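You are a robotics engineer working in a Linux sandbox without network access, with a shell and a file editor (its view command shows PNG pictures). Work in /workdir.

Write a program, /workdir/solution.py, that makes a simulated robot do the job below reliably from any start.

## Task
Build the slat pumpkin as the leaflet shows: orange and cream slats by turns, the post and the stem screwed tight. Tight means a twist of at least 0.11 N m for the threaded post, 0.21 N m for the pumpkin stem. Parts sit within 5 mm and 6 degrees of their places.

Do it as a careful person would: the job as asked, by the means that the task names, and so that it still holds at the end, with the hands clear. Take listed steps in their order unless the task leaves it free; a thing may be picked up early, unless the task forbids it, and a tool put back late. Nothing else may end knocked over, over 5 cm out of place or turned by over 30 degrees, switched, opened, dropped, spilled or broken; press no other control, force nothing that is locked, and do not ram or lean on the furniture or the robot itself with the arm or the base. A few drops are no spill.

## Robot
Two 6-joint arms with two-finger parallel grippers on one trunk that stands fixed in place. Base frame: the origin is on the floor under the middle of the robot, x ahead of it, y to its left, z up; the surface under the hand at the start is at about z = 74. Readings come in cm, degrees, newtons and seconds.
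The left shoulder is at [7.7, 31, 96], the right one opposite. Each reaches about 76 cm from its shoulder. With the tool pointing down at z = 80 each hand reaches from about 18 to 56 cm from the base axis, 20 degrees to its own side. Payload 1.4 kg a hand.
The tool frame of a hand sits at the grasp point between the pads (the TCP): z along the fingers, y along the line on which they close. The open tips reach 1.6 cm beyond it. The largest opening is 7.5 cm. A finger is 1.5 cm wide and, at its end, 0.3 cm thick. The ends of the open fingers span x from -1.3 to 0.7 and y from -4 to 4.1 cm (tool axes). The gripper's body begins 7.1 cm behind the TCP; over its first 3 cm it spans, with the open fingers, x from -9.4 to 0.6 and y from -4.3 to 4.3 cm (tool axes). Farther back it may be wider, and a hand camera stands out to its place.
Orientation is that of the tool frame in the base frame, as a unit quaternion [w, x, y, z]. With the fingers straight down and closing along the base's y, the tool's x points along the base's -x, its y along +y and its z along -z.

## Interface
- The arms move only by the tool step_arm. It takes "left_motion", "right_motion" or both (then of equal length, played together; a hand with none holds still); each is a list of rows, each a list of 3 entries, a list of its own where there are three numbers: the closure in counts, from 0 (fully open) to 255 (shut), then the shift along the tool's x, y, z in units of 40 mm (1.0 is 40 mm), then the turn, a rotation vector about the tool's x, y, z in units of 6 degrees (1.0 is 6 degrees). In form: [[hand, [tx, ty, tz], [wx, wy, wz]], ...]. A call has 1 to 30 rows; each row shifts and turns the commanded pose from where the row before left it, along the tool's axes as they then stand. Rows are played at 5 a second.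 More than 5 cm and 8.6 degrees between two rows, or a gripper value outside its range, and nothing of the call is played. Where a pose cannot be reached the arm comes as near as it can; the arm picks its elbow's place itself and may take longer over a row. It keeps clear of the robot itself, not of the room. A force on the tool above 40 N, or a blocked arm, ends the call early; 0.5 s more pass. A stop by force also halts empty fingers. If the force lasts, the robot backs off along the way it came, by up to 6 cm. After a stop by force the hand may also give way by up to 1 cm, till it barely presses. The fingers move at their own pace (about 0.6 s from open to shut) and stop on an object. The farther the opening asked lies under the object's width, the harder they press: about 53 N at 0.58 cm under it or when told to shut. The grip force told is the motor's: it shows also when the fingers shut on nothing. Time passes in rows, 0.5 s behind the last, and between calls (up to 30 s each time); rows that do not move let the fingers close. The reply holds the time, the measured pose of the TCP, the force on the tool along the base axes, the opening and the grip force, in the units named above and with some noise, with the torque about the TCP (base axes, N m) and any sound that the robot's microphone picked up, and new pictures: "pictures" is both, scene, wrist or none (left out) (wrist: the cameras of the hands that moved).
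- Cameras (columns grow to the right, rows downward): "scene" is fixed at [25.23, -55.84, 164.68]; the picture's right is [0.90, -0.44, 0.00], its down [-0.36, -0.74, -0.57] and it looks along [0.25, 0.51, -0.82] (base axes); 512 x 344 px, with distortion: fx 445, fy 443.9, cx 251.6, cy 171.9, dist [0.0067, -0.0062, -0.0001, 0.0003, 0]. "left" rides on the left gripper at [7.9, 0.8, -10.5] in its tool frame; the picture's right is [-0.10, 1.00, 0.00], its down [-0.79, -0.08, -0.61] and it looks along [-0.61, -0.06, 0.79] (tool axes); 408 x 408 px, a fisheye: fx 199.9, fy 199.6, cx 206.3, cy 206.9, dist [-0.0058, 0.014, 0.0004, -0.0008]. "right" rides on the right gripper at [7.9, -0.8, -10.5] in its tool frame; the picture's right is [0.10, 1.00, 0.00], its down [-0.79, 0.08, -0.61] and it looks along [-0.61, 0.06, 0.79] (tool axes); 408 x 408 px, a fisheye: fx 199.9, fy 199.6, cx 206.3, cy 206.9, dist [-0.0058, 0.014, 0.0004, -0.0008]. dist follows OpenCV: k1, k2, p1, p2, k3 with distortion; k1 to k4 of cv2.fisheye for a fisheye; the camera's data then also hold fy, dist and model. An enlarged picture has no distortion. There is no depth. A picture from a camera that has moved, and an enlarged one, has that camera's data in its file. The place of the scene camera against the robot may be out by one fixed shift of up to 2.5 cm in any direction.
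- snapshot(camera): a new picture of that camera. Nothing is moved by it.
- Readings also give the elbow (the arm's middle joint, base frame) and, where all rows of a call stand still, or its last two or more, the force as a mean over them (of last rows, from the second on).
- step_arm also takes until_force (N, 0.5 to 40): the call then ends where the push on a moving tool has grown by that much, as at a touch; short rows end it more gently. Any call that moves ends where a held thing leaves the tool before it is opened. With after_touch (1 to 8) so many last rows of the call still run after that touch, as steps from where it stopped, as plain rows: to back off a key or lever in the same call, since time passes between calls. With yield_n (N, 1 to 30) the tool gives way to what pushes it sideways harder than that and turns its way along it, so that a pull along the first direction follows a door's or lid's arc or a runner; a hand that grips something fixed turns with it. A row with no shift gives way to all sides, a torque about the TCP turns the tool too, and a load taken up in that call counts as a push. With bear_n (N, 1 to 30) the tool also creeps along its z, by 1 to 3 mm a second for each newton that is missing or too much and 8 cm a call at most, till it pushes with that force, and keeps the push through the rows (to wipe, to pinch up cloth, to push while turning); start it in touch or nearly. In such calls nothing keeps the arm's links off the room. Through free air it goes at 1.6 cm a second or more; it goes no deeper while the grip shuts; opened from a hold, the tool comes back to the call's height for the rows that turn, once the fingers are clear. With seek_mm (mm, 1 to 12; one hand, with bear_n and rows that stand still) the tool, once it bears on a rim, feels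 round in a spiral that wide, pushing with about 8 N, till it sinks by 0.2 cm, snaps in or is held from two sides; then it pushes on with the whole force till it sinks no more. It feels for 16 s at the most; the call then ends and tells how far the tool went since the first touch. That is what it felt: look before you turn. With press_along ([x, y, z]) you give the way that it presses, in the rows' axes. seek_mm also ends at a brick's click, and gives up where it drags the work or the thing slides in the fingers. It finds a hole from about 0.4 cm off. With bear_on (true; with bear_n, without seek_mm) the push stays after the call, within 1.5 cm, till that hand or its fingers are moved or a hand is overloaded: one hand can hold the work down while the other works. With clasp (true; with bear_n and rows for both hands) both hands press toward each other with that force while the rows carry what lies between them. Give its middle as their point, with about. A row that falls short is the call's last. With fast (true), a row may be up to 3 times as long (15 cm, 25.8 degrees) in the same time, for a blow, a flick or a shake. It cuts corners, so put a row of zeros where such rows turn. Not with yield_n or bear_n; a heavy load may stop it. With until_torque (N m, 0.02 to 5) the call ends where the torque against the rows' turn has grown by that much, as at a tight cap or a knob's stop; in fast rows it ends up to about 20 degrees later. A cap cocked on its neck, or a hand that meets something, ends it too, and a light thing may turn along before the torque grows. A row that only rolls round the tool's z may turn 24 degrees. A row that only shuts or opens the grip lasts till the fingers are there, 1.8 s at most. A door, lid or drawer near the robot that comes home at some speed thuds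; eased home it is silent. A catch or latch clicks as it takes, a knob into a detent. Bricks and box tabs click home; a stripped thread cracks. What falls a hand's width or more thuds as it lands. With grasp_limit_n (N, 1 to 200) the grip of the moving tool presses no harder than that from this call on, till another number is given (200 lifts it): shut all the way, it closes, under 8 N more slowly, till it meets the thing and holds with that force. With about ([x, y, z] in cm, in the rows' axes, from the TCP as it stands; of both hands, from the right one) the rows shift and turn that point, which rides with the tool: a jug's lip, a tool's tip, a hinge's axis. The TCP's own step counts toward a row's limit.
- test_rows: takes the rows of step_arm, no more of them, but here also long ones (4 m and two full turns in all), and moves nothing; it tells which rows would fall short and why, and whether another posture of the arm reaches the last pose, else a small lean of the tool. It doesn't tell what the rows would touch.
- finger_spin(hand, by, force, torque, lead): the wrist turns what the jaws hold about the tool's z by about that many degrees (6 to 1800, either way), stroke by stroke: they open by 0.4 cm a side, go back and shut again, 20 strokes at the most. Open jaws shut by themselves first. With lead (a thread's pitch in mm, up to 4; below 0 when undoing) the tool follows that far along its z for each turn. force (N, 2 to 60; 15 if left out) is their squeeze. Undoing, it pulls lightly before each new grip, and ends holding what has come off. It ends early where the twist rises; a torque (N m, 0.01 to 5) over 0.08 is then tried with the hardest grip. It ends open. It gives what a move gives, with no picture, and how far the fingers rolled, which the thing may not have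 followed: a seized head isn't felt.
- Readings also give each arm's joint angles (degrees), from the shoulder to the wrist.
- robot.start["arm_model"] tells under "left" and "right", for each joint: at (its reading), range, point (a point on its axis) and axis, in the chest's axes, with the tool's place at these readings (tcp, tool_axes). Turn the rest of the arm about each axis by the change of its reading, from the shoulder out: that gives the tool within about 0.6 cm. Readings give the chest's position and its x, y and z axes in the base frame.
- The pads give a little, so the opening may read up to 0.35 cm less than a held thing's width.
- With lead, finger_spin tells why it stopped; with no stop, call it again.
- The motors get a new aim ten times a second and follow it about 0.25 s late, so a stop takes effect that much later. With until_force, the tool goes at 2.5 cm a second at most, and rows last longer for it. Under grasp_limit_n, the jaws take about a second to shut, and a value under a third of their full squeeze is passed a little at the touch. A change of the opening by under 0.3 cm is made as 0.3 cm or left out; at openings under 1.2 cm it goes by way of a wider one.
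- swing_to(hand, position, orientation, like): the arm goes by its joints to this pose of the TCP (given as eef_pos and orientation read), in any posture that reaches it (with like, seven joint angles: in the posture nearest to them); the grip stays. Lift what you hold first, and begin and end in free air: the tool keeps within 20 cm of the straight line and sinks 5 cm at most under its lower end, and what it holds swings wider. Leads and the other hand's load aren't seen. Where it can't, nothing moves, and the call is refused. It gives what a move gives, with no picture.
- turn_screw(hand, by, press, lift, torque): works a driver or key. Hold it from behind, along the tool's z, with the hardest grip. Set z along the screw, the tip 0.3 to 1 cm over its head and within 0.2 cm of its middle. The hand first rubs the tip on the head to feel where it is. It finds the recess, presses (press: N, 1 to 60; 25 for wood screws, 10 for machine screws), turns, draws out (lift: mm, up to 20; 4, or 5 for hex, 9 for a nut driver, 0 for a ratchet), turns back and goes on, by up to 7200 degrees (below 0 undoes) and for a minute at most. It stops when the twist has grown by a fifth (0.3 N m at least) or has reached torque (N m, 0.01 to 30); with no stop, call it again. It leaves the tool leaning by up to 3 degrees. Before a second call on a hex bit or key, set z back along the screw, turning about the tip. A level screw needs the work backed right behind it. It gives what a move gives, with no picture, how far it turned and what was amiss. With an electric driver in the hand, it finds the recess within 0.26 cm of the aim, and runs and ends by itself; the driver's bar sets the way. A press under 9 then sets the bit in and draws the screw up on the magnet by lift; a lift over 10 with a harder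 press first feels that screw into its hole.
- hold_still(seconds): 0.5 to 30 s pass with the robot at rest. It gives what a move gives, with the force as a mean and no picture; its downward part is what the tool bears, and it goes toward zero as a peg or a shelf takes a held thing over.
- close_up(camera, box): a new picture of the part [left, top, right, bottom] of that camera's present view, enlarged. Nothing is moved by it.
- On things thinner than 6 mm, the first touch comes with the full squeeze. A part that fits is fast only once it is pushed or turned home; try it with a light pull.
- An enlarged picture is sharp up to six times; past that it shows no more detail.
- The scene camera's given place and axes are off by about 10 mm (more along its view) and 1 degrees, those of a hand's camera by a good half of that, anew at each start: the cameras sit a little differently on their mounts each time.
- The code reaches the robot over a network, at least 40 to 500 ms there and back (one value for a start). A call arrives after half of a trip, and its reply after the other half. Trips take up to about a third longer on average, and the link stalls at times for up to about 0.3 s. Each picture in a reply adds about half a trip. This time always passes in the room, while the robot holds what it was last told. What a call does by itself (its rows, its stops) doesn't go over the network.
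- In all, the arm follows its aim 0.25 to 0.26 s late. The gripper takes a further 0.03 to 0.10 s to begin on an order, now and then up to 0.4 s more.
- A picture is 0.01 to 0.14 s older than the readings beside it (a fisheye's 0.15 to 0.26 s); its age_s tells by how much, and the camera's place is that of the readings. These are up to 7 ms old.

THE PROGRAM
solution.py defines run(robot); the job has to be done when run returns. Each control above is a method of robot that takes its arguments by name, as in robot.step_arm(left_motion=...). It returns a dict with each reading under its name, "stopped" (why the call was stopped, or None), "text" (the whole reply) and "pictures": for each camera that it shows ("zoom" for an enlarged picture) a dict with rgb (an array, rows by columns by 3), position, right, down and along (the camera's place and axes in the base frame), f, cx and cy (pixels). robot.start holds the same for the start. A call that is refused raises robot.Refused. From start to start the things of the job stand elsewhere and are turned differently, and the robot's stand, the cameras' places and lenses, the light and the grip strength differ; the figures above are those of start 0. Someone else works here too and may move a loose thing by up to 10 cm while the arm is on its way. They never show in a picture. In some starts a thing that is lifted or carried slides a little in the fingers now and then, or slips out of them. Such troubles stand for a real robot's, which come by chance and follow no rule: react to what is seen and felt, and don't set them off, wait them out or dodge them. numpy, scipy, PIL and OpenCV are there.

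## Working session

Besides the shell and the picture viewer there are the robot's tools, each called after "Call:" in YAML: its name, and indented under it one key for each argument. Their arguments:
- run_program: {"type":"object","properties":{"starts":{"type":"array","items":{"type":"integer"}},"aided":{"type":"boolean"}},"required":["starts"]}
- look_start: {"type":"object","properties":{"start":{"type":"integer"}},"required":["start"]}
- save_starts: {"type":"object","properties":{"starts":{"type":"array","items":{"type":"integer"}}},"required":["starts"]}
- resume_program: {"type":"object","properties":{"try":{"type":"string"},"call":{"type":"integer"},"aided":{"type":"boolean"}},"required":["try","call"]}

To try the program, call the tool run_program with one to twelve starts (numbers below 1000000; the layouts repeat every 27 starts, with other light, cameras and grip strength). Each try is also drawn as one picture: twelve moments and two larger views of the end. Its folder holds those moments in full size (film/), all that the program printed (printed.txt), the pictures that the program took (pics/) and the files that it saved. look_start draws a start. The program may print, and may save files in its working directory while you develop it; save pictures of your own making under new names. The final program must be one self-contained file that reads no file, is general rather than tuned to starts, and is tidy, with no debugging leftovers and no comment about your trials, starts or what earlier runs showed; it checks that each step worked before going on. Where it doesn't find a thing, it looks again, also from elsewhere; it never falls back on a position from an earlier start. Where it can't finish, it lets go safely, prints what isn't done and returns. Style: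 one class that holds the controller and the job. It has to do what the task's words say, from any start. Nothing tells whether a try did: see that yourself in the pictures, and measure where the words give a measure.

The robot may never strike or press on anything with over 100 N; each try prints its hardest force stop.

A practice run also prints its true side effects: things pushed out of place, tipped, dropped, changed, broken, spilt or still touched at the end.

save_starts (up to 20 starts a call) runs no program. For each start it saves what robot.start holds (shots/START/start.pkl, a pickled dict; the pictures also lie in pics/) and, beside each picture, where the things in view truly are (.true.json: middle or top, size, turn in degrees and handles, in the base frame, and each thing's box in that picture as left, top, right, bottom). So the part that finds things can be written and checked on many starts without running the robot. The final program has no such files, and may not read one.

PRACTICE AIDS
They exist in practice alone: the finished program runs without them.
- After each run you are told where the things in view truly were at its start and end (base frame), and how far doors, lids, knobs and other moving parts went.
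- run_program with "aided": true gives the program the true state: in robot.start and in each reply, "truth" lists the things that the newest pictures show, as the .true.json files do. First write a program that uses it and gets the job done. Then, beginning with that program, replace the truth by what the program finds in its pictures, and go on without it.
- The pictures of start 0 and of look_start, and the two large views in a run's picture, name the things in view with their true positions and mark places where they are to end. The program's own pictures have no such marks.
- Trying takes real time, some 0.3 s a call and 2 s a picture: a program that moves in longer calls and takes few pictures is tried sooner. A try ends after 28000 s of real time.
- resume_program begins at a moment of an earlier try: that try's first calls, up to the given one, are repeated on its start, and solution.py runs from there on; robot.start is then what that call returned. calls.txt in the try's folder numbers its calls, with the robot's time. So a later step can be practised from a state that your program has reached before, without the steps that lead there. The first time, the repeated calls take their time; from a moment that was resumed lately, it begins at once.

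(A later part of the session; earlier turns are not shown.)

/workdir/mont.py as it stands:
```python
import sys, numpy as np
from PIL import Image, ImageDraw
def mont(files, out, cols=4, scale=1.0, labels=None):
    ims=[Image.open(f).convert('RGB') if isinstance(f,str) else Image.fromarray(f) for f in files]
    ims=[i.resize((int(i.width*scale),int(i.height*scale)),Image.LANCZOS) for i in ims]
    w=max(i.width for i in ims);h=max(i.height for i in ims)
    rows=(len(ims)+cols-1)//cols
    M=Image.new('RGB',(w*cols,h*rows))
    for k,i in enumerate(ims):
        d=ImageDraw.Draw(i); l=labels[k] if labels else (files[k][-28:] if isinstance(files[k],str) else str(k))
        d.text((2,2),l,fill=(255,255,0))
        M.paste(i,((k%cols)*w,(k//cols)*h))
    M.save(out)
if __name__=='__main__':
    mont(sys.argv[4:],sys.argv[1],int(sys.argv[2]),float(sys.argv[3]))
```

```bash
cd /workdir; python3 - <<'E'
import glob,numpy as np
from PIL import Image
from mont import mont
runs=sorted(glob.glob('runs/054_start*'))
ims=[np.array(Image.open(sorted(glob.glob(r+'/film/*.png'))[-1]).convert('RGB').resize((512,344))) for r in runs]
mont(ims,'/workdir/m1.png',4,1,[r.split('start')[1] for r in runs])
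E
cmp solution.py runs/054_start10826/solution.py && echo same; grep -c "^class " solution.py; grep -n "open(\|pickle\|truth\|np.load\|print(" solution.py
```

```text
same
1
1758:            print('The pumpkin is built.')
1760:            print(f'Stopped: {trouble}. Not done: {", ".join(name for name, _ in steps)}.')
1765:                print(f'The {arm.name} hand could not be parked: {trouble}.')
```

View /workdir/m1.png

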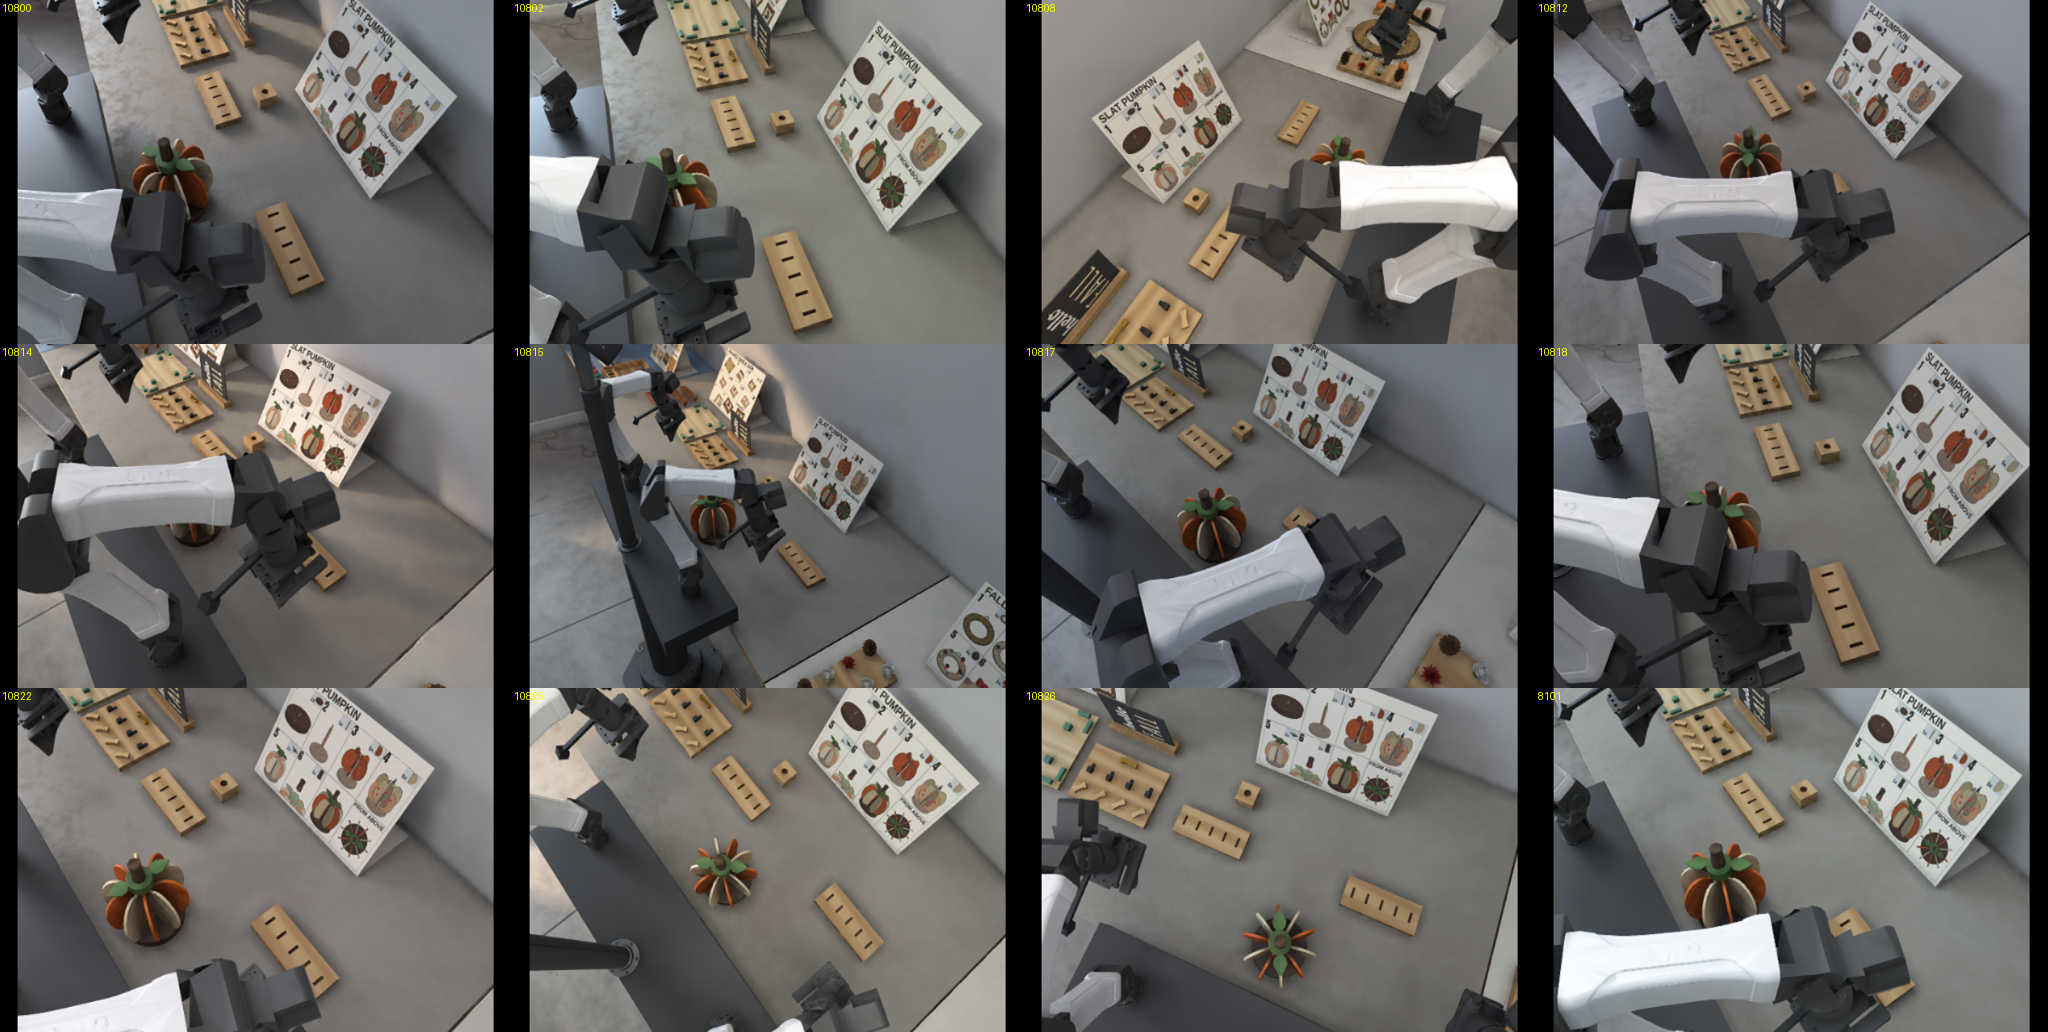

